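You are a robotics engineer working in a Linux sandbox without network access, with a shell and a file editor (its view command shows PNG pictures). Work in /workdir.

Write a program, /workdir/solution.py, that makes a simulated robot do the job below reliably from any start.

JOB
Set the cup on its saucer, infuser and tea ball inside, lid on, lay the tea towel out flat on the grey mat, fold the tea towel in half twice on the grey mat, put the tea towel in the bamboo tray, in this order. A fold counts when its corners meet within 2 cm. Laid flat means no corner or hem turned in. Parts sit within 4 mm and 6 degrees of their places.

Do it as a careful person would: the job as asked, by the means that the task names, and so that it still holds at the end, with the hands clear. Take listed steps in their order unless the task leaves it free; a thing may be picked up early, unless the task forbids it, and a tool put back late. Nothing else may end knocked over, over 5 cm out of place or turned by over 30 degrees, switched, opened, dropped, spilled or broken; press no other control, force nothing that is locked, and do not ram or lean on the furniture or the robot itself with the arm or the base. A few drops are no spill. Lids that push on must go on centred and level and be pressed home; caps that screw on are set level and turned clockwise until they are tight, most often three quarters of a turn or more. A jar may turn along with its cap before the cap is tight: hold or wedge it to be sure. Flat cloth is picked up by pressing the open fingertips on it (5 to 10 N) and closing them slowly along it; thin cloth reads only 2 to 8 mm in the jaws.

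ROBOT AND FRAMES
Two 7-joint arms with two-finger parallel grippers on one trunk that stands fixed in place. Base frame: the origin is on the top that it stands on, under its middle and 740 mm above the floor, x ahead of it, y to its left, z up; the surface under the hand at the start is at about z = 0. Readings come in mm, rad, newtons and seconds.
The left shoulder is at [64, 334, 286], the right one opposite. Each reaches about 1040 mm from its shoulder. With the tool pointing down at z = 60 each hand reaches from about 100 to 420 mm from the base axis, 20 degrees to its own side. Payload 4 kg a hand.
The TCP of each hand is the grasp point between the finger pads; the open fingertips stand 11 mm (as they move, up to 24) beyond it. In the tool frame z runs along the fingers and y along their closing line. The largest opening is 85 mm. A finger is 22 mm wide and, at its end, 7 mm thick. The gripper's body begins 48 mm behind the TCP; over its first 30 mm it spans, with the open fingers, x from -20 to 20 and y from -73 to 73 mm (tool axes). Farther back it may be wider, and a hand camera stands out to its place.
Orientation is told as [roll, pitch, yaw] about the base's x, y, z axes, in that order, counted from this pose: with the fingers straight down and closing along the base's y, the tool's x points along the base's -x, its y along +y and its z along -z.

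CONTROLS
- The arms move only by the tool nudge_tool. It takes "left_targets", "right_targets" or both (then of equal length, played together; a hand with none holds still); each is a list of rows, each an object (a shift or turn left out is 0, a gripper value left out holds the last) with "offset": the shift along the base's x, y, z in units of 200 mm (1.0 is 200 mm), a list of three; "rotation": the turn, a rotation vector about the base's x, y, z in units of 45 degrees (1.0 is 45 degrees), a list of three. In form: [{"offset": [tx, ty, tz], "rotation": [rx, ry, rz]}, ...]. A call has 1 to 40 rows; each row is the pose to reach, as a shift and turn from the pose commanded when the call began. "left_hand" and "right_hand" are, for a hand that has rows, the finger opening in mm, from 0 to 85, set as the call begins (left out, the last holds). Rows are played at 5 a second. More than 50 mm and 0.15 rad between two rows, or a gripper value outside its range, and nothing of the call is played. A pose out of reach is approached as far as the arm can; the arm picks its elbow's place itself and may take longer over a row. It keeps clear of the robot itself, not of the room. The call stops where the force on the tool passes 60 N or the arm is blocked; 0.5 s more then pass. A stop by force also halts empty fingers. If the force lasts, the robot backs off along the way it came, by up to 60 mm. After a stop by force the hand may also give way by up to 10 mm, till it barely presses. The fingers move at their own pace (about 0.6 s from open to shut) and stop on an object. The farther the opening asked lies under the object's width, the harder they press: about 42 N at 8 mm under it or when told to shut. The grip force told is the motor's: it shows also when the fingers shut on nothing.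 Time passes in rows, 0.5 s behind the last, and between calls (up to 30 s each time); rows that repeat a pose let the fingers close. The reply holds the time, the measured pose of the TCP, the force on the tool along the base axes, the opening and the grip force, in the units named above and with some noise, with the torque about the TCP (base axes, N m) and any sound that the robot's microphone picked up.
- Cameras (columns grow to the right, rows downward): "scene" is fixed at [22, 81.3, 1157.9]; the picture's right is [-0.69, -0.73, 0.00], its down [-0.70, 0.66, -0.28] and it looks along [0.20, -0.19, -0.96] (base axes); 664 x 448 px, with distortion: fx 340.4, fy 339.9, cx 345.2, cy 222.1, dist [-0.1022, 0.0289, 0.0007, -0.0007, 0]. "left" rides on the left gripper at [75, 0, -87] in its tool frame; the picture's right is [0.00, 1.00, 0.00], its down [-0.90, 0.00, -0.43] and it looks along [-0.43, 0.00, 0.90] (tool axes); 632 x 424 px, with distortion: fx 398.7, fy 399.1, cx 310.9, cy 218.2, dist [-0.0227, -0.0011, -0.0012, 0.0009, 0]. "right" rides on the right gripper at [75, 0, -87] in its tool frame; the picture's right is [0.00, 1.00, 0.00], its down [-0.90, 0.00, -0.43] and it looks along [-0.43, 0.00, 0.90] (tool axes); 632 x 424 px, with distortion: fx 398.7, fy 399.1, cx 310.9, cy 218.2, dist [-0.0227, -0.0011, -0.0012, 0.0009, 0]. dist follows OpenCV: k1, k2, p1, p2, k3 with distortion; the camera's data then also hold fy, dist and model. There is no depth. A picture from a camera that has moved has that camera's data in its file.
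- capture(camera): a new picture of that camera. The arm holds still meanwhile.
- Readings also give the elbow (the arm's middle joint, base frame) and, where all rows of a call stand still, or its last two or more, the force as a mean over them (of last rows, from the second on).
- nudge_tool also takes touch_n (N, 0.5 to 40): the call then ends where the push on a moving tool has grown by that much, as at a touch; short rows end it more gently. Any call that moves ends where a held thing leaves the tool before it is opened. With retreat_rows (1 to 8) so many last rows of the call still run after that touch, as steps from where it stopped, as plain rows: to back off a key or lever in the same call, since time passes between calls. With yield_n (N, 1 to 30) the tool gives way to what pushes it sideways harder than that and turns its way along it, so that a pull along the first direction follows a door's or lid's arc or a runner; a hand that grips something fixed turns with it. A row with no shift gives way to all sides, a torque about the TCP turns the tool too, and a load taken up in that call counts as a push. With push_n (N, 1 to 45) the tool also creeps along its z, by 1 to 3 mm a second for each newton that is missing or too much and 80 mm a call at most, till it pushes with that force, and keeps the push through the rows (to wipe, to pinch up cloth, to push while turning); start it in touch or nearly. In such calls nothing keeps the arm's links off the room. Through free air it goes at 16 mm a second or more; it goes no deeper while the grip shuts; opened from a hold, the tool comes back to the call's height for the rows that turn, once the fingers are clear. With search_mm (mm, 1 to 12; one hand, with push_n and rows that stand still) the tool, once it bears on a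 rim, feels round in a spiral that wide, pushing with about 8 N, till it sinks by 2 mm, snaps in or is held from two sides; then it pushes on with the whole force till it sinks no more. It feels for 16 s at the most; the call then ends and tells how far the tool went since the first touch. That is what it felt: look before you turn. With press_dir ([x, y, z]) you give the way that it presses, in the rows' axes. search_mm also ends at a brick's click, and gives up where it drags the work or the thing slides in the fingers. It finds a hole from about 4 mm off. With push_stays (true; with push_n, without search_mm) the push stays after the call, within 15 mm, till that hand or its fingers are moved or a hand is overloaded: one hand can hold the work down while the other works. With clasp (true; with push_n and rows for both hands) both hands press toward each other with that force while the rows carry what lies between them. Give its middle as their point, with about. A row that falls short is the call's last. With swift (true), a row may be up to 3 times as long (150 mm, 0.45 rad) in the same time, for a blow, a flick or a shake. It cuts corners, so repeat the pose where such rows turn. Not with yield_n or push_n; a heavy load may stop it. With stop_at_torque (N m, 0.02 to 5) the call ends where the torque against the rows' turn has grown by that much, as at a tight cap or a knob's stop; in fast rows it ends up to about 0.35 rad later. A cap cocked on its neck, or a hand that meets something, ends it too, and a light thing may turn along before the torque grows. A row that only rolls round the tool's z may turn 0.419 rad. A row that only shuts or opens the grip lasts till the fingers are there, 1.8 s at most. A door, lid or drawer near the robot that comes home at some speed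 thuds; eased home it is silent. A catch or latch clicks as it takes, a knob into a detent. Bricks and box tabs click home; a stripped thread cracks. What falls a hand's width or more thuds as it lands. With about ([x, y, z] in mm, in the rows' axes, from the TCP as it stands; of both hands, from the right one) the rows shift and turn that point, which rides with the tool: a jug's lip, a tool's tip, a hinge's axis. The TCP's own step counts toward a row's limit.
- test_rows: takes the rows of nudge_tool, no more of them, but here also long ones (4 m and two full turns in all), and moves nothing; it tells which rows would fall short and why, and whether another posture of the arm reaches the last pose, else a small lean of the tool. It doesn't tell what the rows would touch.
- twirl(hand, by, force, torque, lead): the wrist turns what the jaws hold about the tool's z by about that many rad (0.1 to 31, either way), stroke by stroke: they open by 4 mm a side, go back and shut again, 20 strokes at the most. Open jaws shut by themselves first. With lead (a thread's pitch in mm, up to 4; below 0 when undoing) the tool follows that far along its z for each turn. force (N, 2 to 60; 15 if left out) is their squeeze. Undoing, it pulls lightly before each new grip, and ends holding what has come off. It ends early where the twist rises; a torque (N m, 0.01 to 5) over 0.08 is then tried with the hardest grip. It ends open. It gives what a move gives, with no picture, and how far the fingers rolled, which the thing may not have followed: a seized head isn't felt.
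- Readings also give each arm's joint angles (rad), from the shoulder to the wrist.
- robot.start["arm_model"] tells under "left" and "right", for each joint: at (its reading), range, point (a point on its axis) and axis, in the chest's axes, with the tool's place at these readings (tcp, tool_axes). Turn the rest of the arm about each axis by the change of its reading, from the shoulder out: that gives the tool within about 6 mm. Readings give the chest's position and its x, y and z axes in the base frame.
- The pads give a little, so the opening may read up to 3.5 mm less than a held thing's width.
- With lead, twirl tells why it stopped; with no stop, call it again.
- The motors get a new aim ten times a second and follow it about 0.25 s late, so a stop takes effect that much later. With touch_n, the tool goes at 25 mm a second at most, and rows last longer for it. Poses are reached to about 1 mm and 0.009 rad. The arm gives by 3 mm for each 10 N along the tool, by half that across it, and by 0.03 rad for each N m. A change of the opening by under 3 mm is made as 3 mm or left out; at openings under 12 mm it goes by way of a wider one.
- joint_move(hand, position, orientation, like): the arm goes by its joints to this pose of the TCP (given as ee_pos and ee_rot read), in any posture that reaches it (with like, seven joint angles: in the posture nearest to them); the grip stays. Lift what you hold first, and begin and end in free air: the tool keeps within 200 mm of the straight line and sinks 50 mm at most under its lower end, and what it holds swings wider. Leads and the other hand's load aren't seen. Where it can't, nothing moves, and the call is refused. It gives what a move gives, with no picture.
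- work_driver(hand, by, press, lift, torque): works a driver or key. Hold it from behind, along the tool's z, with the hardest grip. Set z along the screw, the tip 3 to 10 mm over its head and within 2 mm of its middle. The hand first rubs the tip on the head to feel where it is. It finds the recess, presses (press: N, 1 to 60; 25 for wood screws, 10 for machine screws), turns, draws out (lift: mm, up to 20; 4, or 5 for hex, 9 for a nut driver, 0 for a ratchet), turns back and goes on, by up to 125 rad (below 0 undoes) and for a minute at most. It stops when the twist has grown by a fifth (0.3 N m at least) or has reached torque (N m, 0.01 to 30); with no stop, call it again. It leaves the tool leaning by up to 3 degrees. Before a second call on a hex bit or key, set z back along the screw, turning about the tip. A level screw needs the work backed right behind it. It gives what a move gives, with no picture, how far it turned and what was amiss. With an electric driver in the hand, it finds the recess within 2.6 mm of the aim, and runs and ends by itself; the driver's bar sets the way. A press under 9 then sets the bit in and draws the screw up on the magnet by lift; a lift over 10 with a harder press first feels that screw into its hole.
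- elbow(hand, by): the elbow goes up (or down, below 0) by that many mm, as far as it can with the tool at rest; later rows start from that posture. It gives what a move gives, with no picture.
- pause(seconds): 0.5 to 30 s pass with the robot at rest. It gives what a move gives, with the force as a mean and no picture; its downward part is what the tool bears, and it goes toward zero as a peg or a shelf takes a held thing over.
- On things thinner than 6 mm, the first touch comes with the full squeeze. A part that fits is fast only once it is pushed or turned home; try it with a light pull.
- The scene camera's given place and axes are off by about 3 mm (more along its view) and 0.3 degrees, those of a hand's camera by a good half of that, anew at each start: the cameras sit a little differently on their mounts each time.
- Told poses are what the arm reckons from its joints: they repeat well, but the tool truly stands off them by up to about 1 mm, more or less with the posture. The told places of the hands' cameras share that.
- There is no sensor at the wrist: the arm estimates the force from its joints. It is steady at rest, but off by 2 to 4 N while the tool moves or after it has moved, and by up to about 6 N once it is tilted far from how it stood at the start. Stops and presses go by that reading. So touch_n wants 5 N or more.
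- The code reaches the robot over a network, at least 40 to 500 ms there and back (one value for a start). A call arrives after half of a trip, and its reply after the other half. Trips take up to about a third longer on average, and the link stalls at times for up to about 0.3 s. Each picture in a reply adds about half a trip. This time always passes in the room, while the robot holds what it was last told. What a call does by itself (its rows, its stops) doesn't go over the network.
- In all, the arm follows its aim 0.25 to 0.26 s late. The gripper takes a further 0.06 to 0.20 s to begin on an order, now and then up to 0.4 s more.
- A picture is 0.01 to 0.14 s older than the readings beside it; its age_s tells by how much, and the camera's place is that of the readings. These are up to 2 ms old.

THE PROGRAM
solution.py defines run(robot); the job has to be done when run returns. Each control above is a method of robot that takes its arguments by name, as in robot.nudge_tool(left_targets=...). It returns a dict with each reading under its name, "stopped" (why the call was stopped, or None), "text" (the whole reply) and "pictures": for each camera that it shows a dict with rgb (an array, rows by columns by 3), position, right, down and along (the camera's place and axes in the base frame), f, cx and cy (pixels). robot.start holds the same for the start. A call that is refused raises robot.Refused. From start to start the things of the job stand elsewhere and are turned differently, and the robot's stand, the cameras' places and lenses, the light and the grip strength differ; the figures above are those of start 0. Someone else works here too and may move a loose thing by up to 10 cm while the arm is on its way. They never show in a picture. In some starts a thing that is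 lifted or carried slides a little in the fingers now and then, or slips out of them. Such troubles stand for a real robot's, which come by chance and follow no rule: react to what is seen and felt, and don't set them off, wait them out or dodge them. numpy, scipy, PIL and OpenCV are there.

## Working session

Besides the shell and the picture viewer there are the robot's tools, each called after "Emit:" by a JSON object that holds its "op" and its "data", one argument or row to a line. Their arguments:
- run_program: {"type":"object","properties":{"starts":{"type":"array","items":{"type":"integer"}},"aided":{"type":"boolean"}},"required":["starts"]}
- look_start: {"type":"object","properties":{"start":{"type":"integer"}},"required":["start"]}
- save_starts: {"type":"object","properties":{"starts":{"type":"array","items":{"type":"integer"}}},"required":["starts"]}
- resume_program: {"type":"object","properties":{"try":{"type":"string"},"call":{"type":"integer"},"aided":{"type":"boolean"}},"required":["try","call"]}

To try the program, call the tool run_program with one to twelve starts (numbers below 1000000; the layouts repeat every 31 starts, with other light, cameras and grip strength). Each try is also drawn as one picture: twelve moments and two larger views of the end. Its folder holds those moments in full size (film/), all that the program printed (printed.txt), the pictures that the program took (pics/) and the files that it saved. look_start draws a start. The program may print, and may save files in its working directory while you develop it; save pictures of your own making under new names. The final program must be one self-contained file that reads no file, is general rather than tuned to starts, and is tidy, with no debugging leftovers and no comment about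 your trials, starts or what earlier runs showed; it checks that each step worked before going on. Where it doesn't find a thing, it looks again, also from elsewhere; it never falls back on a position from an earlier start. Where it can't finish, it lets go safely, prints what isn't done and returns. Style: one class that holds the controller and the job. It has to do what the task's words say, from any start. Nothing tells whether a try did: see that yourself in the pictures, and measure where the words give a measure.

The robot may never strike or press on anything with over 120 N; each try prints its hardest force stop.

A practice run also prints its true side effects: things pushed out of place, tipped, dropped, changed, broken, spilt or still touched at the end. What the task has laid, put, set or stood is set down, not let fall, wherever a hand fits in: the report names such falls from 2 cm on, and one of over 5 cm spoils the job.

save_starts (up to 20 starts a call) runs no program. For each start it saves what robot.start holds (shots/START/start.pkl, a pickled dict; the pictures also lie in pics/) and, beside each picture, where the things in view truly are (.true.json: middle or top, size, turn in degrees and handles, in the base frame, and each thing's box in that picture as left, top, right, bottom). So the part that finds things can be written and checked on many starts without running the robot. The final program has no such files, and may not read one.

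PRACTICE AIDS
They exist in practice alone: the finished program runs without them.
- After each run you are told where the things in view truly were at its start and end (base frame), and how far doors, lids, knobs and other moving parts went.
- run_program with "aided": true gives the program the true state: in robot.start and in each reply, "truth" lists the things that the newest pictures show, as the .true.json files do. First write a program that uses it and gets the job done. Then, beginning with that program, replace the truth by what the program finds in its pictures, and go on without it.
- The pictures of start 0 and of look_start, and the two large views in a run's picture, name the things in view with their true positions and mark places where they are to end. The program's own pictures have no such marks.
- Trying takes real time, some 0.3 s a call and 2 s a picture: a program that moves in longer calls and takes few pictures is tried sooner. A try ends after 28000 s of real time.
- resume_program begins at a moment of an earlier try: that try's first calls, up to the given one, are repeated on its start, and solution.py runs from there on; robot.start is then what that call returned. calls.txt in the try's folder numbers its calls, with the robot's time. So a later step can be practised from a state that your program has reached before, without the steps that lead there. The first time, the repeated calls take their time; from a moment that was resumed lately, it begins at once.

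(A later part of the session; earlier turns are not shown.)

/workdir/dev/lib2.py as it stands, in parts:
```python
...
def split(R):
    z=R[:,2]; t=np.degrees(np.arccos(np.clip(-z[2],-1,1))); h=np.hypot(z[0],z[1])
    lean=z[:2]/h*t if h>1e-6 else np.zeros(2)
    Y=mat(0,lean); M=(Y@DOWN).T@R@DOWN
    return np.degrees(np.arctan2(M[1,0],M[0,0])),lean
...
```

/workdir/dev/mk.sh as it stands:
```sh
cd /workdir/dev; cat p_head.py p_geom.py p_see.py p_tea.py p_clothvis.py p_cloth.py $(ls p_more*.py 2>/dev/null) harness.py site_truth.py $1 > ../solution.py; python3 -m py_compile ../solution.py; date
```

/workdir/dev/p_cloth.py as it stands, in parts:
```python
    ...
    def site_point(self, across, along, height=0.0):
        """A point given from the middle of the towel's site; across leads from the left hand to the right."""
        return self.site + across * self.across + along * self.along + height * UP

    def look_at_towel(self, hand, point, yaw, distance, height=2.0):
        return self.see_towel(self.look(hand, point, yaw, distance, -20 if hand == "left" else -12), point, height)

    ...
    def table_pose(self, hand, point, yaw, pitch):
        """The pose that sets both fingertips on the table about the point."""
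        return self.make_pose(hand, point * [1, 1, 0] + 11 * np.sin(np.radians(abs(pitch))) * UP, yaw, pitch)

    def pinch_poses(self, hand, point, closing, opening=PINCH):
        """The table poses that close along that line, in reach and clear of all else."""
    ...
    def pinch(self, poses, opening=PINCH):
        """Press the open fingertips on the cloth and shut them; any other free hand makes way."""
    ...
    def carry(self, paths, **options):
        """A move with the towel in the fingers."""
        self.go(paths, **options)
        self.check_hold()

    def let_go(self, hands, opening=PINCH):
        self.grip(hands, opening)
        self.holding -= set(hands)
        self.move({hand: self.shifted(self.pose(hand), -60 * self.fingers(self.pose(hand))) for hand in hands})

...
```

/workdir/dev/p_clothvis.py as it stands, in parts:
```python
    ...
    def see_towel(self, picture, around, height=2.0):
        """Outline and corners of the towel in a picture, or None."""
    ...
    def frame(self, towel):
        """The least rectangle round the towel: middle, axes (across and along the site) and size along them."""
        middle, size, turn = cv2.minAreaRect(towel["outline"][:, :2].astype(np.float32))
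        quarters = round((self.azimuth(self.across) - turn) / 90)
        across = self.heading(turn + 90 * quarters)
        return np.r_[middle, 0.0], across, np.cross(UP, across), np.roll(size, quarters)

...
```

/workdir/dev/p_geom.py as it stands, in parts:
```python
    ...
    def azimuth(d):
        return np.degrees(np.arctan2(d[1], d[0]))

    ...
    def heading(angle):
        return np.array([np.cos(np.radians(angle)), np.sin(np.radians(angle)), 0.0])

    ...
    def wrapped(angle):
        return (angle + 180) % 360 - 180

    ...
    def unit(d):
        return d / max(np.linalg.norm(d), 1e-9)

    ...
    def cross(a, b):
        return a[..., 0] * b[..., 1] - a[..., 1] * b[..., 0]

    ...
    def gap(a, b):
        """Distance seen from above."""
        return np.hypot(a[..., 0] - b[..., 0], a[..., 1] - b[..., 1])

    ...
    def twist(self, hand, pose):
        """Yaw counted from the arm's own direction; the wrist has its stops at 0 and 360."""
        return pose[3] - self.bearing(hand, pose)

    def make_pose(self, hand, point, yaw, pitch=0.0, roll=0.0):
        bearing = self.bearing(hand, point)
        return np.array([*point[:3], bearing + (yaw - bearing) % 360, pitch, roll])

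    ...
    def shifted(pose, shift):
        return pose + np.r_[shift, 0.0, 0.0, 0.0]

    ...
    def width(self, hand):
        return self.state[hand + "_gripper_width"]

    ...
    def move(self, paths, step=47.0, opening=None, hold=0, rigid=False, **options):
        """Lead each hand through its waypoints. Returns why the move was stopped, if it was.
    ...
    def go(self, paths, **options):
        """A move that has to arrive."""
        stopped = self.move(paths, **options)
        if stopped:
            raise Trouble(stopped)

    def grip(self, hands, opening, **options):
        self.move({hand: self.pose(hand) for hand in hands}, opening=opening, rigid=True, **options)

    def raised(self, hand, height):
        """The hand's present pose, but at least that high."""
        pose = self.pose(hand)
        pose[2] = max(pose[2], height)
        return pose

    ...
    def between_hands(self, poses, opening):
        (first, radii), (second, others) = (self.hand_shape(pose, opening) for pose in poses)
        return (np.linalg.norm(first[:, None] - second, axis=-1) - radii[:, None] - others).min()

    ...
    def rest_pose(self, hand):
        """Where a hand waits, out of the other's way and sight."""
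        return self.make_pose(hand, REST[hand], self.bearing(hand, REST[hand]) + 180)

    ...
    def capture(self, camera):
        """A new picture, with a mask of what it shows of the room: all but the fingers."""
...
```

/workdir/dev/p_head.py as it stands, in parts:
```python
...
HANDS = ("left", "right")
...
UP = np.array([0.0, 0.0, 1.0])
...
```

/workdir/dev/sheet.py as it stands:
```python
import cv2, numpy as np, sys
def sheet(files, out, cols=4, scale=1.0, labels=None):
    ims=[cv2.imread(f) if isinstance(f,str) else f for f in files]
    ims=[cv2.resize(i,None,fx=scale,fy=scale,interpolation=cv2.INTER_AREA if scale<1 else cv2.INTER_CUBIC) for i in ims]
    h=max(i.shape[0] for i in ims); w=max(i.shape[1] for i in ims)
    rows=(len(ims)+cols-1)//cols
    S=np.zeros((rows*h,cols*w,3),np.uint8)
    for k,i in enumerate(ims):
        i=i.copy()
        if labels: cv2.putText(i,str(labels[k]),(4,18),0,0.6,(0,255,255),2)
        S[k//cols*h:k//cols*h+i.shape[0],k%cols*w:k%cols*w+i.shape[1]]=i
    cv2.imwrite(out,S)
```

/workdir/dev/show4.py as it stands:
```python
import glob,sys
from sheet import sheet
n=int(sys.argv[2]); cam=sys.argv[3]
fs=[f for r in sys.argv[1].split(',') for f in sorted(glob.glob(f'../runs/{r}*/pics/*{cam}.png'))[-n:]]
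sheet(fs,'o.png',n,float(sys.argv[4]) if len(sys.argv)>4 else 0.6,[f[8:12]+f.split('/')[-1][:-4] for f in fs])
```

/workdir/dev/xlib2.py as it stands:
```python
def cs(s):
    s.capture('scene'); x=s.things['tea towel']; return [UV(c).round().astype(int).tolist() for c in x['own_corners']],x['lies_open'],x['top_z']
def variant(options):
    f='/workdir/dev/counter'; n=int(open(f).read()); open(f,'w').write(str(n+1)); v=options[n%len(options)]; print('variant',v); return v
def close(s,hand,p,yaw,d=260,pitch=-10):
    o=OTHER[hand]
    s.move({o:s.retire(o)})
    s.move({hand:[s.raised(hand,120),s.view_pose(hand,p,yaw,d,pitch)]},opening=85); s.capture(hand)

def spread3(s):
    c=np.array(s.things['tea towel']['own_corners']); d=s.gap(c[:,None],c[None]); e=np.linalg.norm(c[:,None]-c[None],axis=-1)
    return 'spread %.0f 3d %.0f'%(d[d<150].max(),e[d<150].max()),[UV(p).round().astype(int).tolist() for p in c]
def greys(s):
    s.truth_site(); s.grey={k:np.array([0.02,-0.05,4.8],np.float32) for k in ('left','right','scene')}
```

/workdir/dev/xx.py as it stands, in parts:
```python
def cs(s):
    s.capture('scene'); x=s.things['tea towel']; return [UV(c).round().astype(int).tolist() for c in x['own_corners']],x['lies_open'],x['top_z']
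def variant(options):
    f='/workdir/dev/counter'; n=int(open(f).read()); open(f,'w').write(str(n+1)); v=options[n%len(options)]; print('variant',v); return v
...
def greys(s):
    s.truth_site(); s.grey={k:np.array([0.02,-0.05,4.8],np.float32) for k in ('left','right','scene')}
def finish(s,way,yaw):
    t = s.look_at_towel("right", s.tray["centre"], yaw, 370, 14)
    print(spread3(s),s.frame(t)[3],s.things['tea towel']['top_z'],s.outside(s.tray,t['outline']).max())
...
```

Emit:
{"op": "resume_program", "data": {
  "try": "067_start1",
  "call": 104,
  "aided": true
}}

```text
start 1: the program ran to its end; ended at 269 s after 18 calls; force stops 0; side effects: none; picture: runs/072_start1/film.png
truly, at the start (base frame, mm): wooden saucer middle [117.0, -133.0, 8.0], turned -60.0 degrees; tall tea cup middle [160.0, 39.0, 39.0], turned 42.0 degrees; tea infuser middle [99.0, 108.0, 29.0], turned 42.0 degrees; tea ball middle [170.0, 171.0, 16.0], turned 42.0 degrees; tea cup lid middle [231.0, 103.0, 19.0], turned 42.0 degrees; tea towel middle [531.0, -667.0, 18.0], its own corners [[549.0, -780.0, 1.0], [497.0, -696.0, 3.0], [507.0, -511.0, 1.0], [498.0, -713.0, 6.0]], 20% lying open; grey mat top [300.0, -223.0, 0.0], turned 135.0 degrees; towel basket top [629.0, -344.0, 4.0], turned 134.0 degrees; bamboo tray middle [629.0, -344.0, 14.0], turned 134.0 degrees
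truly, at the end (base frame, mm): wooden saucer middle [117.0, -133.0, 8.0], turned -60.0 degrees; tall tea cup middle [160.0, 39.0, 39.0], turned 42.0 degrees; tea infuser middle [99.0, 108.0, 29.0], turned 42.0 degrees; tea ball middle [170.0, 171.0, 16.0], turned 42.0 degrees; tea cup lid middle [231.0, 103.0, 19.0], turned 42.0 degrees; tea towel middle [631.0, -341.0, 11.0], its own corners [[600.0, -416.0, 5.0], [648.0, -436.0, 10.0], [632.0, -437.0, 7.0], [625.0, -444.0, 5.0]], 24% lying open; grey mat top [300.0, -223.0, 0.0], turned 135.0 degrees; towel basket top [629.0, -344.0, 4.0], turned 134.0 degrees; bamboo tray middle [629.0, -344.0, 14.0], turned 134.0 degrees; black tray middle [164.0, 103.0, 7.0], turned 132.0 degrees
variant ('to_tray', {'inside': 22, 'W': 62})
w 3.2 ([[403, 281, 1], [400, 281, 5], [414, 278, 8], [409, 280, 2]], 0.23, 32.0)
([[736, 19, 47], [738, -11, 75], [742, -13, 60], [739, 4, 46]], 0.08, 210.0)
([[718, 130, 5], [766, 152, 15], [756, 138, 7], [755, 129, 5]], 0.24, 34.0)
('spread 52 3d 52', [[718, 130, 5], [767, 150, 10], [756, 138, 7], [756, 128, 5]]) [166.9 150.8] 35.0 -32.46893251623921
```

Emit:
{"op": "resume_program", "data": {
  "try": "067_start1",
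  "call": 104,
  "aided": true
}}

```text
start 1: the program ran to its end; ended at 269 s after 18 calls; force stops 0; side effects: none; picture: runs/073_start1/film.png
truly, at the start (base frame, mm): wooden saucer middle [117.0, -133.0, 8.0], turned -60.0 degrees; tall tea cup middle [160.0, 39.0, 39.0], turned 42.0 degrees; tea infuser middle [99.0, 108.0, 29.0], turned 42.0 degrees; tea ball middle [170.0, 171.0, 16.0], turned 42.0 degrees; tea cup lid middle [231.0, 103.0, 19.0], turned 42.0 degrees; tea towel middle [531.0, -667.0, 18.0], its own corners [[549.0, -780.0, 1.0], [497.0, -696.0, 3.0], [507.0, -511.0, 1.0], [498.0, -713.0, 6.0]], 20% lying open; grey mat top [300.0, -223.0, 0.0], turned 135.0 degrees; towel basket top [629.0, -344.0, 4.0], turned 134.0 degrees; bamboo tray middle [629.0, -344.0, 14.0], turned 134.0 degrees
truly, at the end (base frame, mm): wooden saucer middle [117.0, -133.0, 8.0], turned -60.0 degrees; tall tea cup middle [160.0, 39.0, 39.0], turned 42.0 degrees; tea infuser middle [99.0, 108.0, 29.0], turned 42.0 degrees; tea ball middle [170.0, 171.0, 16.0], turned 42.0 degrees; tea cup lid middle [231.0, 103.0, 19.0], turned 42.0 degrees; tea towel middle [637.0, -343.0, 10.0], its own corners [[656.0, -455.0, 6.0], [658.0, -436.0, 13.0], [655.0, -447.0, 12.0], [647.0, -462.0, 8.0]], 27% lying open; grey mat top [300.0, -223.0, 0.0], turned 135.0 degrees; towel basket top [629.0, -344.0, 4.0], turned 134.0 degrees; bamboo tray middle [629.0, -344.0, 14.0], turned 134.0 degrees; black tray middle [164.0, 103.0, 7.0], turned 132.0 degrees
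variant ('to_tray', {'inside': 17, 'W': 52, 'off': 15})
w 4.5 ([[405, 284, 1], [397, 284, 5], [415, 281, 10], [411, 282, 3]], 0.24, 38.0)
([[780, -5, 56], [752, -40, 80], [769, -32, 68], [767, -12, 40]], 0.09, 207.0)
([[786, 141, 6], [771, 155, 14], [779, 146, 12], [783, 130, 8]], 0.25, 39.0)
('spread 28 3d 29', [[786, 142, 6], [774, 157, 13], [779, 147, 12], [784, 131, 8]]) [179.9 154. ] 40.0 -22.101147609133477
```

```bash
cd /workdir/dev; python3 show4.py 072,073 4 right
```

```text
(no output)
```

View /workdir/dev/o.png

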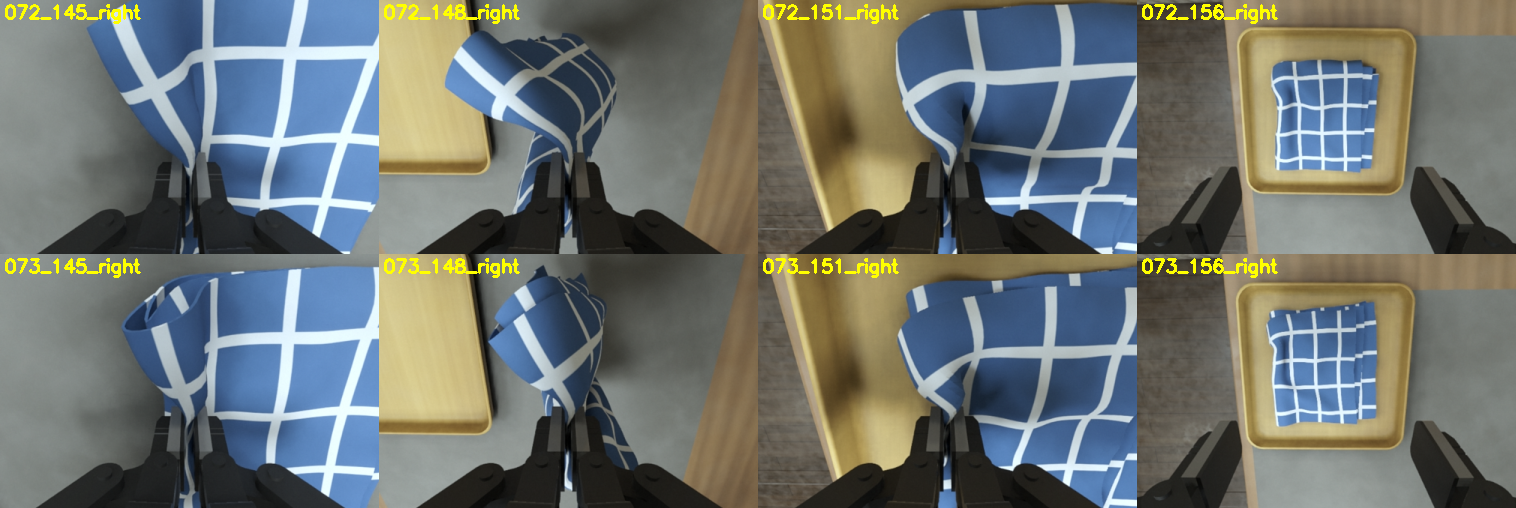

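```bash
cd /workdir/dev && cat >> x7.py <<'E'
def by_middle(s, stack, turn=0, W=85, du=0, dv=0):
    middle, across, along, size = s.frame(stack)
    d=s.heading(s.azimuth(across)+turn); p=middle+du*across+dv*along
    pose = min(s.pinch_poses("right", p, d, W),key=lambda p:abs(s.twist('right',p)-180))
    s.go({'left':s.rest_pose('left'),'right':s.shifted(pose,150*UP)},opening=W); s.go({'right':s.shifted(pose,12*UP)}); s.holding.add('right')
    s.move({'right': s.shifted(pose, -25 * UP)}, step=5, rigid=True, touch_n=6); s.grip(['right'], 0, hold=1, push_n=8)
    print('w',s.width('right'),cs(s)); s.capture('right')
    a = s.heading(s.azimuth(s.across) + (s.tray["yaw"] - s.azimuth(s.across) + 45) % 90 - 45); yaw=pose[3]+s.wrapped(s.azimuth(a)-s.azimuth(across))
    goal=np.r_[s.tray['centre']+du*a+dv*np.cross(UP,a),yaw,0,0]
    s.carry({'right':s.shifted(pose,100*UP)},step=20,hold=2); print(cs(s)); s.capture('right')
    s.carry({'right':[s.shifted(goal,100*UP),s.shifted(goal,18*UP)]},step=25)
    s.move({'right':goal},step=4,touch_n=5,rigid=True); print(cs(s)); s.capture('right')
    for w in (30,55,72,W): s.grip(['right'],w,hold=1,push_n=6)
    print(cs(s)); s.let_go(['right'],W)
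    finish(s,a,s.azimuth(a) - 90)
def experiment(s):
    greys(s)
    t=s.see_towel(s.capture('right'),s.site_point(-40,70),10)
    f,k=variant([('by_middle',dict()),('by_middle',dict(turn=90))]); globals()[f](s,t,**k)
E
cat xlib2.py x7.py > xx.py; echo 0 > counter; bash mk.sh xx.py
```

```text
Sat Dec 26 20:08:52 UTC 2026
```

Emit:
{"op": "resume_program", "data": {
  "try": "067_start1",
  "call": 104,
  "aided": true
}}

```text
start 1: the program ran to its end; ended at 274 s after 24 calls; force stops 0; side effects: none; picture: runs/074_start1/film.png
truly, at the start (base frame, mm): wooden saucer middle [117.0, -133.0, 8.0], turned -60.0 degrees; tall tea cup middle [160.0, 39.0, 39.0], turned 42.0 degrees; tea infuser middle [99.0, 108.0, 29.0], turned 42.0 degrees; tea ball middle [170.0, 171.0, 16.0], turned 42.0 degrees; tea cup lid middle [231.0, 103.0, 19.0], turned 42.0 degrees; tea towel middle [531.0, -667.0, 18.0], its own corners [[549.0, -780.0, 1.0], [497.0, -696.0, 3.0], [507.0, -511.0, 1.0], [498.0, -713.0, 6.0]], 20% lying open; grey mat top [300.0, -223.0, 0.0], turned 135.0 degrees; towel basket top [629.0, -344.0, 4.0], turned 134.0 degrees; bamboo tray middle [629.0, -344.0, 14.0], turned 134.0 degrees
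truly, at the end (base frame, mm): wooden saucer middle [117.0, -133.0, 8.0], turned -60.0 degrees; tall tea cup middle [160.0, 39.0, 39.0], turned 42.0 degrees; tea infuser middle [99.0, 108.0, 29.0], turned 42.0 degrees; tea ball middle [170.0, 171.0, 16.0], turned 42.0 degrees; tea cup lid middle [231.0, 103.0, 19.0], turned 42.0 degrees; tea towel middle [561.0, -273.0, 18.0], its own corners [[543.0, -154.0, 3.0], [684.0, -376.0, 5.0], [574.0, -191.0, 1.0], [498.0, -153.0, 1.0]], 34% lying open; grey mat top [300.0, -223.0, 0.0], turned 135.0 degrees; towel basket top [629.0, -343.0, 4.0], turned 134.0 degrees; bamboo tray middle [629.0, -343.0, 14.0], turned 134.0 degrees; black tray middle [164.0, 103.0, 7.0], turned 132.0 degrees
variant ('by_middle', {})
w 10.9 ([[414, 278, 1], [407, 274, 6], [417, 272, 4], [414, 276, 3]], 0.18, 35.0)
([[426, 273, 1], [394, 203, 44], [429, 267, 9], [426, 272, 3]], 0.18, 125.0)
([[504, 274, 2], [729, 213, 5], [540, 269, 1], [466, 247, 1]], 0.32, 48.0)
([[494, 276, 3], [751, 218, 5], [540, 270, 1], [460, 244, 1]], 0.34, 44.0)
('spread 85 3d 85', [[493, 275, 3], [750, 218, 5], [541, 271, 1], [460, 244, 1]]) [255.1 182.6] 45.0 100.64378092581796
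```

Emit:
{"op": "resume_program", "data": {
  "try": "067_start1",
  "call": 104,
  "aided": true
}}

```text
start 1: the program ran to its end; ended at 279 s after 24 calls; force stops 0; side effects: none; picture: runs/075_start1/film.png
truly, at the start (base frame, mm): wooden saucer middle [117.0, -133.0, 8.0], turned -60.0 degrees; tall tea cup middle [160.0, 39.0, 39.0], turned 42.0 degrees; tea infuser middle [99.0, 108.0, 29.0], turned 42.0 degrees; tea ball middle [170.0, 171.0, 16.0], turned 42.0 degrees; tea cup lid middle [231.0, 103.0, 19.0], turned 42.0 degrees; tea towel middle [531.0, -667.0, 18.0], its own corners [[549.0, -780.0, 1.0], [497.0, -696.0, 3.0], [507.0, -511.0, 1.0], [498.0, -713.0, 6.0]], 20% lying open; grey mat top [300.0, -223.0, 0.0], turned 135.0 degrees; towel basket top [629.0, -344.0, 4.0], turned 134.0 degrees; bamboo tray middle [629.0, -344.0, 14.0], turned 134.0 degrees
truly, at the end (base frame, mm): wooden saucer middle [117.0, -133.0, 8.0], turned -60.0 degrees; tall tea cup middle [160.0, 39.0, 39.0], turned 42.0 degrees; tea infuser middle [99.0, 108.0, 29.0], turned 42.0 degrees; tea ball middle [170.0, 171.0, 16.0], turned 42.0 degrees; tea cup lid middle [231.0, 103.0, 19.0], turned 42.0 degrees; tea towel middle [621.0, -348.0, 18.0], its own corners [[671.0, -387.0, 5.0], [706.0, -344.0, 5.0], [713.0, -351.0, 5.0], [680.0, -380.0, 5.0]], 19% lying open; grey mat top [300.0, -223.0, 0.0], turned 135.0 degrees; towel basket top [629.0, -344.0, 4.0], turned 134.0 degrees; bamboo tray middle [629.0, -344.0, 14.0], turned 134.0 degrees; black tray middle [164.0, 103.0, 7.0], turned 132.0 degrees
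variant ('by_middle', {'turn': 90})
w 6.7 ([[407, 247, 1], [409, 246, 7], [419, 245, 9], [412, 247, 3]], 0.14, 44.0)
([[403, 192, 41], [410, 208, 49], [417, 211, 49], [412, 198, 42]], 0.06, 135.0)
([[747, 202, 5], [745, 228, 6], [754, 231, 9], [750, 214, 5]], 0.11, 56.0)
([[747, 202, 5], [742, 256, 5], [752, 256, 5], [750, 212, 5]], 0.19, 59.0)
('spread 55 3d 55', [[748, 201, 5], [742, 256, 5], [752, 256, 5], [750, 212, 5]]) [152.3 146.1] 60.0 -41.53533550112144
```

```bash
cd /workdir/dev; python3 show4.py 074,075 4 right
```

```text
(no output)
```

View /workdir/dev/o.png

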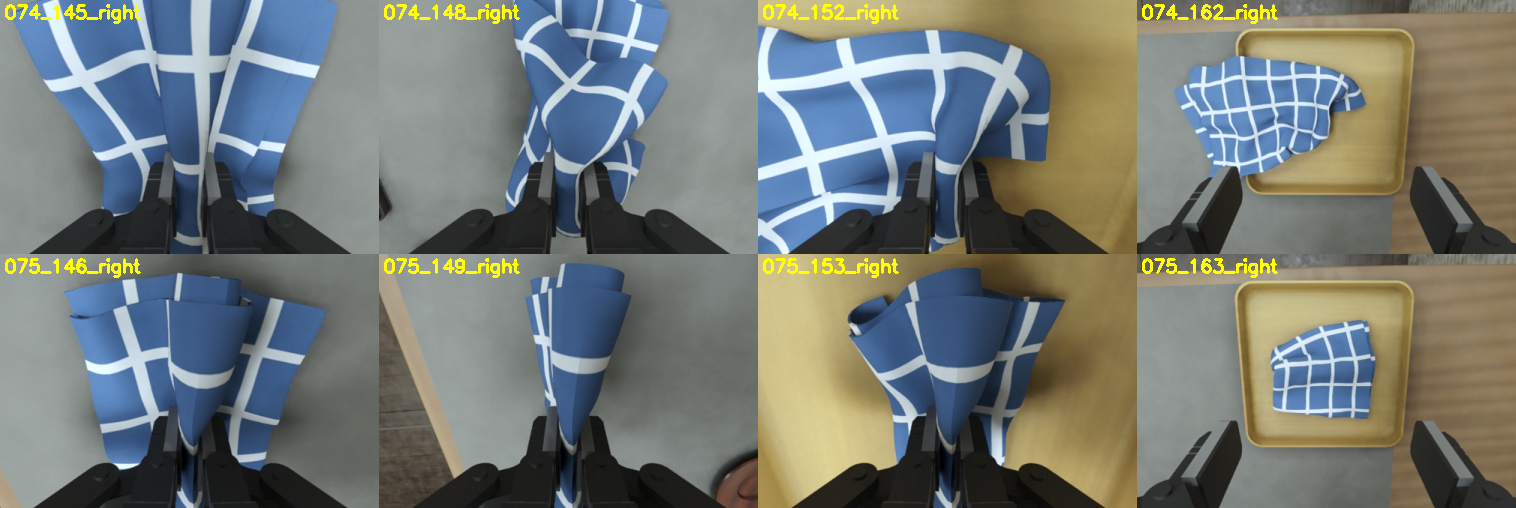

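```bash
cd /workdir/dev && cat >> x7.py <<'E'
def by_two(s, stack, W=46, inside=18, near=22, far=38, spread=18):
    middle, across, along, size = s.frame(stack)
    def spine(off):
        back = stack["outline"][np.abs((stack["outline"] - middle) @ along - off) < 12]
        return middle + (((back - middle) @ across).min()+inside) * across+off*along
    yaw=s.azimuth(across)+180; a,b=near-size[1]/2,size[1]/2-far
    right=s.table_pose('right',spine(a),yaw,0); left=s.table_pose('left',spine(b),yaw,-15)
    s.pinch({'right':right},W); print('w',s.width('right'),cs(s)); s.capture('right')
    right=s.pose('right')+[0,0,8,0,0,-25]; s.go({'right':right},rigid=True); print('room',s.between_hands((left,right),W))
    s.pinch({'left':left},W); print('w',s.width('left'),cs(s)); s.capture('left')
    way = s.heading(s.azimuth(-s.along) + (s.tray["yaw"] - s.azimuth(-s.along) + 45) % 90 - 45)
    def pair(c,way,pitch,half=(b-a-W+6)/2):
        side=np.cross(UP,way); y=yaw+s.wrapped(s.azimuth(way)-yaw)
        return {'left':np.r_[c-half*side,y,pitch,spread],'right':np.r_[c+half*side,y,pitch,-spread]}
    c=(s.pose('left')[:3]+s.pose('right')[:3])/2; half=s.gap(s.pose('left'),s.pose('right'))/2; print('half',half)
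    def path(*ps): return {h:[pair(*p,half=half)[h] for p in ps] for h in HANDS}
    T=s.tray['centre']; off=(a+b)/2*-np.cross(UP,way)
    s.carry(path((c+90*UP+30*across,-across,-15),(c+185*UP+110*across,-across,-15)),step=25,hold=2); print(cs(s)); s.capture('left')
    mid=s.heading(s.azimuth(way)-45)
    s.carry(path(((c+T)/2+100*across+195*UP,mid,-15),(T+off-70*way+195*UP,way,-15)),step=30,hold=3); print(cs(s)); s.capture('left')
    s.carry(path(*[(T+off+d*way+z*UP,way,p) for d,z,p in ((-65,150,-15),(-40,118,-15),(20,75,-15),(58,25,-15),(62,10,-15))]),step=18); print(cs(s)); s.capture('left')
    s.let_go(HANDS,36)
    finish(s,way,225)
def experiment(s):
    greys(s)
    t=s.see_towel(s.capture('right'),s.site_point(-40,70),10)
    f,k=variant([('by_two',dict())]); globals()[f](s,t,**k)
E
cat xlib2.py x7.py > xx.py; echo 0 > counter; bash mk.sh xx.py
```

```text
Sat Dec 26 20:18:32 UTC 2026
```

Emit:
{"op": "resume_program", "data": {
  "try": "067_start1",
  "call": 104,
  "aided": true
}}

```text
start 1: the program ran to its end; ended at 289 s after 28 calls; force stops 0; side effects: none; picture: runs/076_start1/film.png
truly, at the start (base frame, mm): wooden saucer middle [117.0, -133.0, 8.0], turned -60.0 degrees; tall tea cup middle [160.0, 39.0, 39.0], turned 42.0 degrees; tea infuser middle [99.0, 108.0, 29.0], turned 42.0 degrees; tea ball middle [170.0, 171.0, 16.0], turned 42.0 degrees; tea cup lid middle [231.0, 103.0, 19.0], turned 42.0 degrees; tea towel middle [531.0, -667.0, 18.0], its own corners [[549.0, -780.0, 1.0], [497.0, -696.0, 3.0], [507.0, -511.0, 1.0], [498.0, -713.0, 6.0]], 20% lying open; grey mat top [300.0, -223.0, 0.0], turned 135.0 degrees; towel basket top [629.0, -344.0, 4.0], turned 134.0 degrees; bamboo tray middle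 [629.0, -344.0, 14.0], turned 134.0 degrees
truly, at the end (base frame, mm): wooden saucer middle [117.0, -133.0, 8.0], turned -60.0 degrees; tall tea cup middle [160.0, 39.0, 39.0], turned 42.0 degrees; tea infuser middle [99.0, 108.0, 29.0], turned 42.0 degrees; tea ball middle [170.0, 171.0, 16.0], turned 42.0 degrees; tea cup lid middle [231.0, 103.0, 19.0], turned 42.0 degrees; tea towel middle [637.0, -363.0, 13.0], its own corners [[615.0, -264.0, 5.0], [614.0, -272.0, 7.0], [725.0, -290.0, 5.0], [688.0, -307.0, 15.0]], 29% lying open; grey mat top [300.0, -223.0, 0.0], turned 135.0 degrees; towel basket top [629.0, -344.0, 4.0], turned 134.0 degrees; bamboo tray middle [629.0, -344.0, 14.0], turned 134.0 degrees; black tray middle [164.0, 103.0, 7.0], turned 132.0 degrees
variant ('by_two', {})
w 7.2 ([[413, 274, 2], [411, 269, 6], [421, 267, 8], [417, 273, 3]], 0.24, 32.0)
room 16.04506721326618
w 11.2 ([[411, 272, 2], [408, 267, 5], [420, 264, 4], [415, 271, 3]], 0.23, 32.0)
half 56.27102106714964
([[431, 242, 64], [452, 237, 104], [445, 239, 86], [436, 235, 65]], 0.14, 219.0)
([[645, 269, 57], [656, 310, 93], [746, 317, 37], [710, 284, 22]], 0.13, 223.0)
([[629, 246, 12], [634, 241, 11], [725, 309, 5], [712, 269, 16]], 0.26, 49.0)
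('spread 113 3d 113', [[622, 248, 5], [626, 242, 7], [718, 308, 5], [704, 269, 15]]) [181.  218.9] 41.0 -1.1358820413723265
```

```bash
cd /workdir/dev; cut -c1-210 ../runs/076_start1/log.txt | grep -v cap; python3 - <<'E'
import glob
from sheet import sheet
fs=[f for f in sorted(glob.glob('../runs/076_start1/pics/*.png')) if 'scene' not in f][-6:]
sheet(fs,'o.png',3,0.8,[f.split('/')[-1][:-4] for f in fs])
E
```

```text
site [396.4 128.4   0. ]
   seen 1 whole True area 0.246 [([413, 102], 0.52)]
#2 t=241.3  R[283.5 135.2 149.6] tw86 [-0.  0.] w46.4 F[ 2 -1  0] E[291. -95. 695.]
#3 t=243.5  R[282.8 136.2  12.3] tw86 [-0. -0.] w46.4 F[-1 -1  0] E[294.  31. 643.]
#4 t=245.2  R[282.9 136.    1.9] tw86 [-0. -0.] w46.4 F[0 0 2] E[294.  42. 636.] stopped in row 4 (right hand): the force on the tool changed by as much as was asked; the 
#5 t=251.3  R[283.3 138.1   3.5] tw86 [ 0. -1.] w7.2 F[ 2 -1  8] E[296.  41. 636.]
#8 t=254.0  R[283.2 135.7   4.5] tw86 [  0. -15.] w6.7 F[ 1  3 -1] E[282.  35. 641.]
#9 t=256.0  L[293.7 254.1 151.7] tw177 [-15.  -0.] w46.1 F[-2  0  0]
#10 t=258.2  L[293.7 255.   16. ] tw177 [-15.   0.] w46.1 F[ 0 -1 -1]
#11 t=260.1  L[293.7 254.4   2.6] tw177 [-15.   0.] w46.1 F[1 0 1] stopped in row 5 (left hand): the force on the tool changed by as much as was asked; the c
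#12 t=262.3  L[294.9 250.4   5.3] tw177 [-15.   1.] w11.2 F[-4 -4  9]
#15 t=266.6  L[402.3 240.  185.1] tw178 [-15.  18.] w10.4 F[-4 -4  0] R[392.7 127.1 190.1] tw105 [-15. -18.] w6.7 F[2 5 0] E[ 333. -202.  703.]
#18 t=272.6  L[642.4 276.7 195.2] tw269 [-15.  28.] w3.2 F[ 2 -3  0] R[753.2 269.5 194.3] tw225 [-17. -16.] w6.4 F[-1  1 -1] E[658. -65. 410.]
#21 t=277.9  L[639.3 140.9  12.5] tw278 [-14.  27.] w3.2 F[ 2 -3  0] R[750.9 137.3  10.3] tw234 [-15. -18.] w6.4 F[-3  3  2] E[ 696. -222.  304.]
#24 t=280.3  L[638.4 139.7  13.7] tw279 [-13.  28.] w37.1 F[-2 -1  3] R[752.7 137.9  11.7] tw234 [-15. -18.] w36.8 F[0 1 2] E[ 695. -221.  305.]
#25 t=281.8  L[609.8 126.1  61.7] tw280 [-13.  27.] w36.5 F[ 1 -1  0] R[769.8 122.1  65.1] tw237 [-15. -18.] w36.5 F[1 0 0] E[ 692. -221.  337.]
#26 t=283.9  L[609.9 127.  159.8] tw280 [-13.  27.] w36.0 F[ 0 -2  0] R[770.  121.2 159.3] tw237 [-15. -18.] w36.5 F[ 1  0 -1] E[ 682. -207.  393.]
#27 t=288.3  L[146.3 462.8 239.4] tw180 [-0.  0.] w85.1 F[ 0  0 -1] R[688.3 212.8 240.4] tw226 [-12.  -0.] w85.1 F[ 2  0 -2] E[ 642. -157.  491.]
   seen 2 whole True area 0.260 [([625, 246], 0.52)]
real 220
```

View /workdir/dev/o.png

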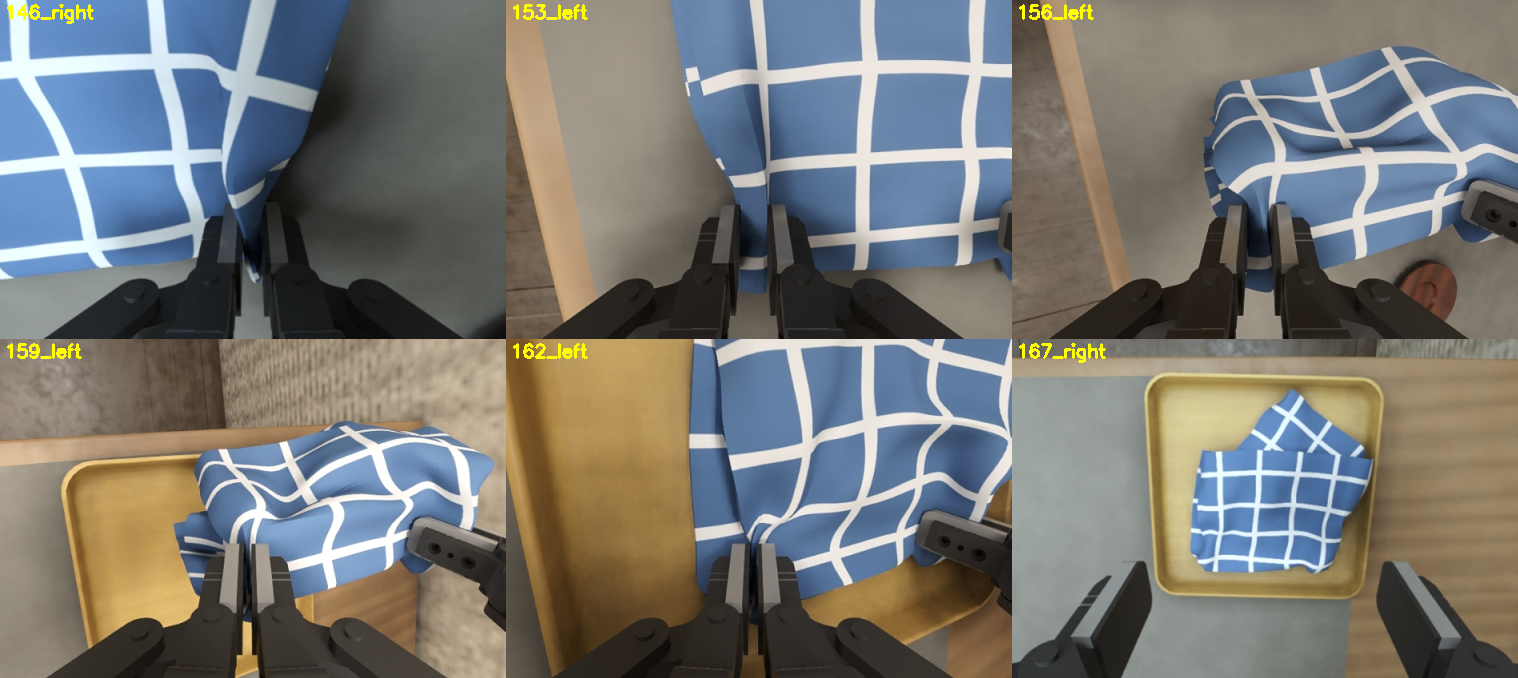

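```bash
cd /workdir/dev && cat >> x7.py <<'E'
def slide(s,stack,goal,turn):
    middle, across, along, size = s.frame(stack)
    pose=s.table_pose('right',middle,s.azimuth(across)+180,0)
    s.go({'left':s.rest_pose('left'),'right':s.shifted(pose,150*UP)},opening=85); s.go({'right':s.shifted(pose,5*UP)}); s.holding.add('right')
    s.move({'right': s.shifted(pose, -25 * UP)}, step=5, rigid=True, touch_n=5); p=s.pose('right')
    print(s.move({'right':[p+[0,0,0,turn,0,0],np.r_[goal[:2],p[2],p[3]+turn,0,0]]},step=20,rigid=True,push_n=5)); print(cs(s)); s.capture('right')
    s.holding.clear(); s.go({'right':s.raised('right',60)})
def tow(s, stack, inside=7, W=32, z=48, end=70):
    middle, across, along, size = s.frame(stack)
    back = stack["outline"][np.abs((stack["outline"] - middle) @ along) < 20]
    spine = middle + ((back - middle) @ across).max() * across
    pose = [p for p in s.pinch_poses("right", spine - inside*across, across, W) if s.heading(p[3])@along<0][0]
    s.pinch({"right": pose}, W); print('w',s.width('right'),cs(s)); s.capture('right')
    way = s.heading(s.azimuth(s.across) + (s.tray["yaw"] - s.azimuth(s.across) + 45) % 90 - 45)
    def course(*places):
        return [s.make_pose("right", s.tray["centre"] + ahead * way + height * UP, s.azimuth(way) - 90) for ahead, height in places]
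    s.carry({"right": course((-140, z), (-70, z))}, step=15); print(cs(s)); s.capture('right')
    s.carry({"right": course((-10, 25), (end, 12))}, step=15); print(cs(s)); s.capture('right')
    s.let_go(["right"], 26)
    finish(s,way,s.azimuth(way) - 90)
def experiment(s):
    greys(s)
    t=s.see_towel(s.capture('right'),s.site_point(-40,70),10)
    goal=s.tray['centre']-250*s.across; slide(s,t,goal,180)
    t=s.look_at_towel('right',goal,225,380,10)
    tow(s,t)
E
cat xlib2.py x7.py > xx.py; echo 0 > counter; bash mk.sh xx.py
```

```text
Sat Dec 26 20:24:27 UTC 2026
```

Emit:
{"op": "resume_program", "data": {
  "try": "067_start1",
  "call": 104,
  "aided": true
}}

```text
start 1: the program ran to its end; ended at 268 s after 15 calls; force stops 0; side effects: blue towel is still touched; picture: runs/077_start1/film.png
truly, at the start (base frame, mm): wooden saucer middle [117.0, -133.0, 8.0], turned -60.0 degrees; tall tea cup middle [160.0, 39.0, 39.0], turned 42.0 degrees; tea infuser middle [99.0, 108.0, 29.0], turned 42.0 degrees; tea ball middle [170.0, 171.0, 16.0], turned 42.0 degrees; tea cup lid middle [231.0, 103.0, 19.0], turned 42.0 degrees; tea towel middle [531.0, -667.0, 18.0], its own corners [[549.0, -780.0, 1.0], [497.0, -696.0, 3.0], [507.0, -511.0, 1.0], [498.0, -713.0, 6.0]], 20% lying open; grey mat top [300.0, -223.0, 0.0], turned 135.0 degrees; towel basket top [629.0, -344.0, 4.0], turned 134.0 degrees; bamboo tray middle [629.0, -344.0, 14.0], turned 134.0 degrees
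truly, at the end (base frame, mm): wooden saucer middle [117.0, -133.0, 8.0], turned -60.0 degrees; tall tea cup middle [160.0, 39.0, 39.0], turned 42.0 degrees; tea infuser middle [99.0, 108.0, 29.0], turned 42.0 degrees; tea ball middle [170.0, 171.0, 16.0], turned 42.0 degrees; tea cup lid middle [231.0, 103.0, 19.0], turned 42.0 degrees; tea towel middle [457.0, -176.0, 3.0], its own corners [[350.0, -178.0, 1.0], [352.0, -180.0, 6.0], [346.0, -170.0, 10.0], [347.0, -174.0, 3.0]], 26% lying open; grey mat top [300.0, -223.0, 0.0], turned 135.0 degrees; towel basket top [629.0, -344.0, 4.0], turned 134.0 degrees; bamboo tray middle [629.0, -344.0, 14.0], turned 134.0 degrees; black tray middle [164.0, 103.0, 7.0], turned 132.0 degrees
None
([[363, 122, 2], [365, 122, 6], [355, 124, 11], [359, 122, 3]], 0.27, 15.0)
EXC ht'),cs(s)); s.capture('right')
    ~~~~~~~^^^^^^^^^^^^^^^^^^^^
  File "solution.py", line 834, in pinch
    self.check_hold()
    ~~~~~~~~~~~~~~~^^
  File "solution.py", line 838, in check_hold
    raise Trouble("the towel is not in the fingers")
<run_path>.Trouble: the towel is not in the fingers
```

```bash
cd /workdir/dev; cut -c1-150 ../runs/077_start1/log.txt | grep -v cap; cat > show6.py <<'E'
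import glob,sys
from sheet import sheet
fs=[f for f in sorted(glob.glob(f'../runs/{sys.argv[1]}*/pics/*.png')) if 'scene' not in f][-int(sys.argv[2]):]
sheet(fs,'o.png',int(sys.argv[3]),float(sys.argv[4]),[f.split('/')[-1][:-4] for f in fs])
E
python3 show6.py 077 6 3 0.7
```

```text
site [396.4 128.4   0. ]
   seen 1 whole True area 0.246 [([413, 102], 0.52)]
#2 t=242.0  L[144.  464.4 239.8] tw180 [-0.  0.] w85.1 F[0 0 0] R[348.2 197.6 150.4] tw95 [-0.  0.] w85.1 F[ 1 -1  0] E[310. -44. 679.]
#3 t=243.7  R[348.1 196.1   4.5] tw95 [-0.  0.] w85.1 F[1 0 0] E[329.  59. 620.]
#4 t=245.6  R[348.4 197.8  -9.5] tw95 [-0.  0.] w85.1 F[-1  0  2] E[330.  70. 611.] stopped in row 5 (right hand): the force on the tool changed by as
#5 t=252.3  R[437.5 201.7  -9.9] tw287 [-0.  0.] w85.1 F[-2  2  4] E[533.   9. 553.]
#8 t=254.7  R[437.8 200.6  57.9] tw287 [0. 0.] w85.1 F[ 0  1 -1] E[519. -30. 590.]
#9 t=256.2  L[144.1 464.3 239.9] tw180 [-0.  0.] w85.1 F[0 0 0] R[438.1 201.1 159.7] tw287 [0. 0.] w85.1 F[ 0  0 -2] E[495. -78. 627.]
#10 t=259.2  L[145.  463.7 240.1] tw180 [-0.  0.] w85.1 F[0 1 1] R[437.7 214.4 250.5] tw202 [-12.  -0.] w85.1 F[ 0  0 -1] E[ 380. -143.  691.]
   seen 2 whole True area 0.246 [([374, 299], 0.51)]
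#12 t=262.0  R[510.  196.9 151.1] tw206 [0. 0.] w32.3 F[ 1  0 -1] E[460. -69. 644.]
#13 t=263.5  R[509.2 196.   11. ] tw206 [ 0. -0.] w32.3 F[ 0  2 -1] E[503.  -3. 586.]
#14 t=265.2  R[509.1 197.9   3.1] tw206 [-0. -0.] w32.3 F[0 0 0] E[503.   2. 583.] stopped in row 4 (right hand): the force on the tool changed by as 
#15 t=267.3  R[509.6 198.    3.3] tw206 [-0.  0.] w0.0 F[-1  0 10] E[502.   1. 584.]
Traceback (most recent call last):
  File "solution.py", line 1229, in run
    try: experiment(s)
         ~~~~~~~~~~^^^
  File "solution.py", line 1339, in experiment
    tow(s,t)
    ~~~^^^^^
  File "solution.py", line 1326, in tow
  File "solution.py", line 834, in pinch
    self.check_hold()
    ~~~~~~~~~~~~~~~^^
  File "solution.py", line 838, in check_hold
    raise Trouble("the towel is not in the fingers")
<run_path>.Trouble: the towel is not in the fingers

real 100
```

View /workdir/dev/o.png

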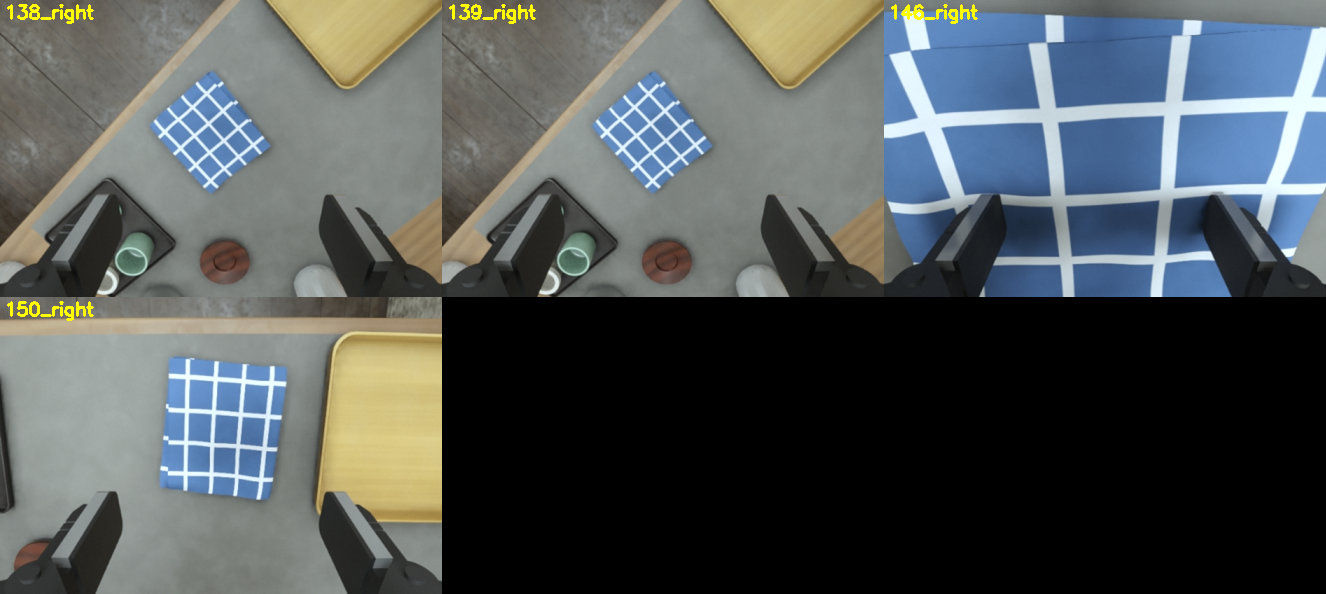

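```bash
cd /workdir/dev && tail -7 ../runs/077_start1/calls.txt | cut -c1-60; cat >> x7.py <<'E'
def tow_apex(s, stack, inside=14, W=46, z=48):
    a = s.heading(s.azimuth(s.across) + (s.tray["yaw"] - s.azimuth(s.across) + 45) % 90 - 45); b=np.cross(UP,a); way=s.unit(150*a+180*b)
    goal=s.tray['centre']-300*way
    middle, across, along, size = s.frame(stack)
    pose=s.table_pose('right',middle,s.azimuth(across)+180,0)
    s.go({'right':s.shifted(pose,100*UP)},opening=85); s.go({'right':s.shifted(pose,5*UP)}); s.holding.add('right')
    s.move({'right': s.shifted(pose, -25 * UP)}, step=5, rigid=True, touch_n=5); p=s.pose('right')
    mid=middle+((goal-middle)@b)*b
    print(s.move({'right':[np.r_[q[:2],p[2],s.azimuth(a)+180,0,0] for q in (mid+30*a,goal)]},step=25,push_n=5)); print(cs(s))
    s.holding.clear(); s.go({'right':s.raised('right',60)})
    stack=s.look_at_towel('right',goal,225,380,8)
    apex=stack['outline'][np.argmax(stack['outline']@way)]
    pose = min(s.pinch_poses("right", apex - inside*way, way, W),key=lambda p:abs(s.twist('right',p)-200))
    s.pinch({"right": pose}, W); print('w',s.width('right'),cs(s)); s.capture('right')
    def course(*places):
        return [np.r_[s.tray["centre"] + ahead * way + height * UP, pose[3],0,0] for ahead, height in places]
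    s.carry({"right": course((-180, z), (-70, z))}, step=15); print(cs(s)); s.capture('right')
    s.carry({"right": course((20, 35), (100, 14))}, step=15); print(cs(s)); s.capture('right')
    s.let_go(["right"], 26)
    finish(s,a,s.azimuth(a) - 90)
def experiment(s):
    greys(s)
    t=s.see_towel(s.capture('right'),s.site_point(40,70),10)
    f,k=variant([('tow',dict(inside=12,W=44)),('tow_apex',dict())]); globals()[f](s,t,**k)
E
cat xlib2.py x7.py > xx.py; echo 0 > counter; bash mk.sh xx.py
```

```text
113 256.2 s nudge_tool
114 259.2 s nudge_tool
115 259.5 s capture
116 262.0 s nudge_tool
117 263.5 s nudge_tool
118 265.2 s nudge_tool
119 267.3 s nudge_tool
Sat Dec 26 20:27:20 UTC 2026
```

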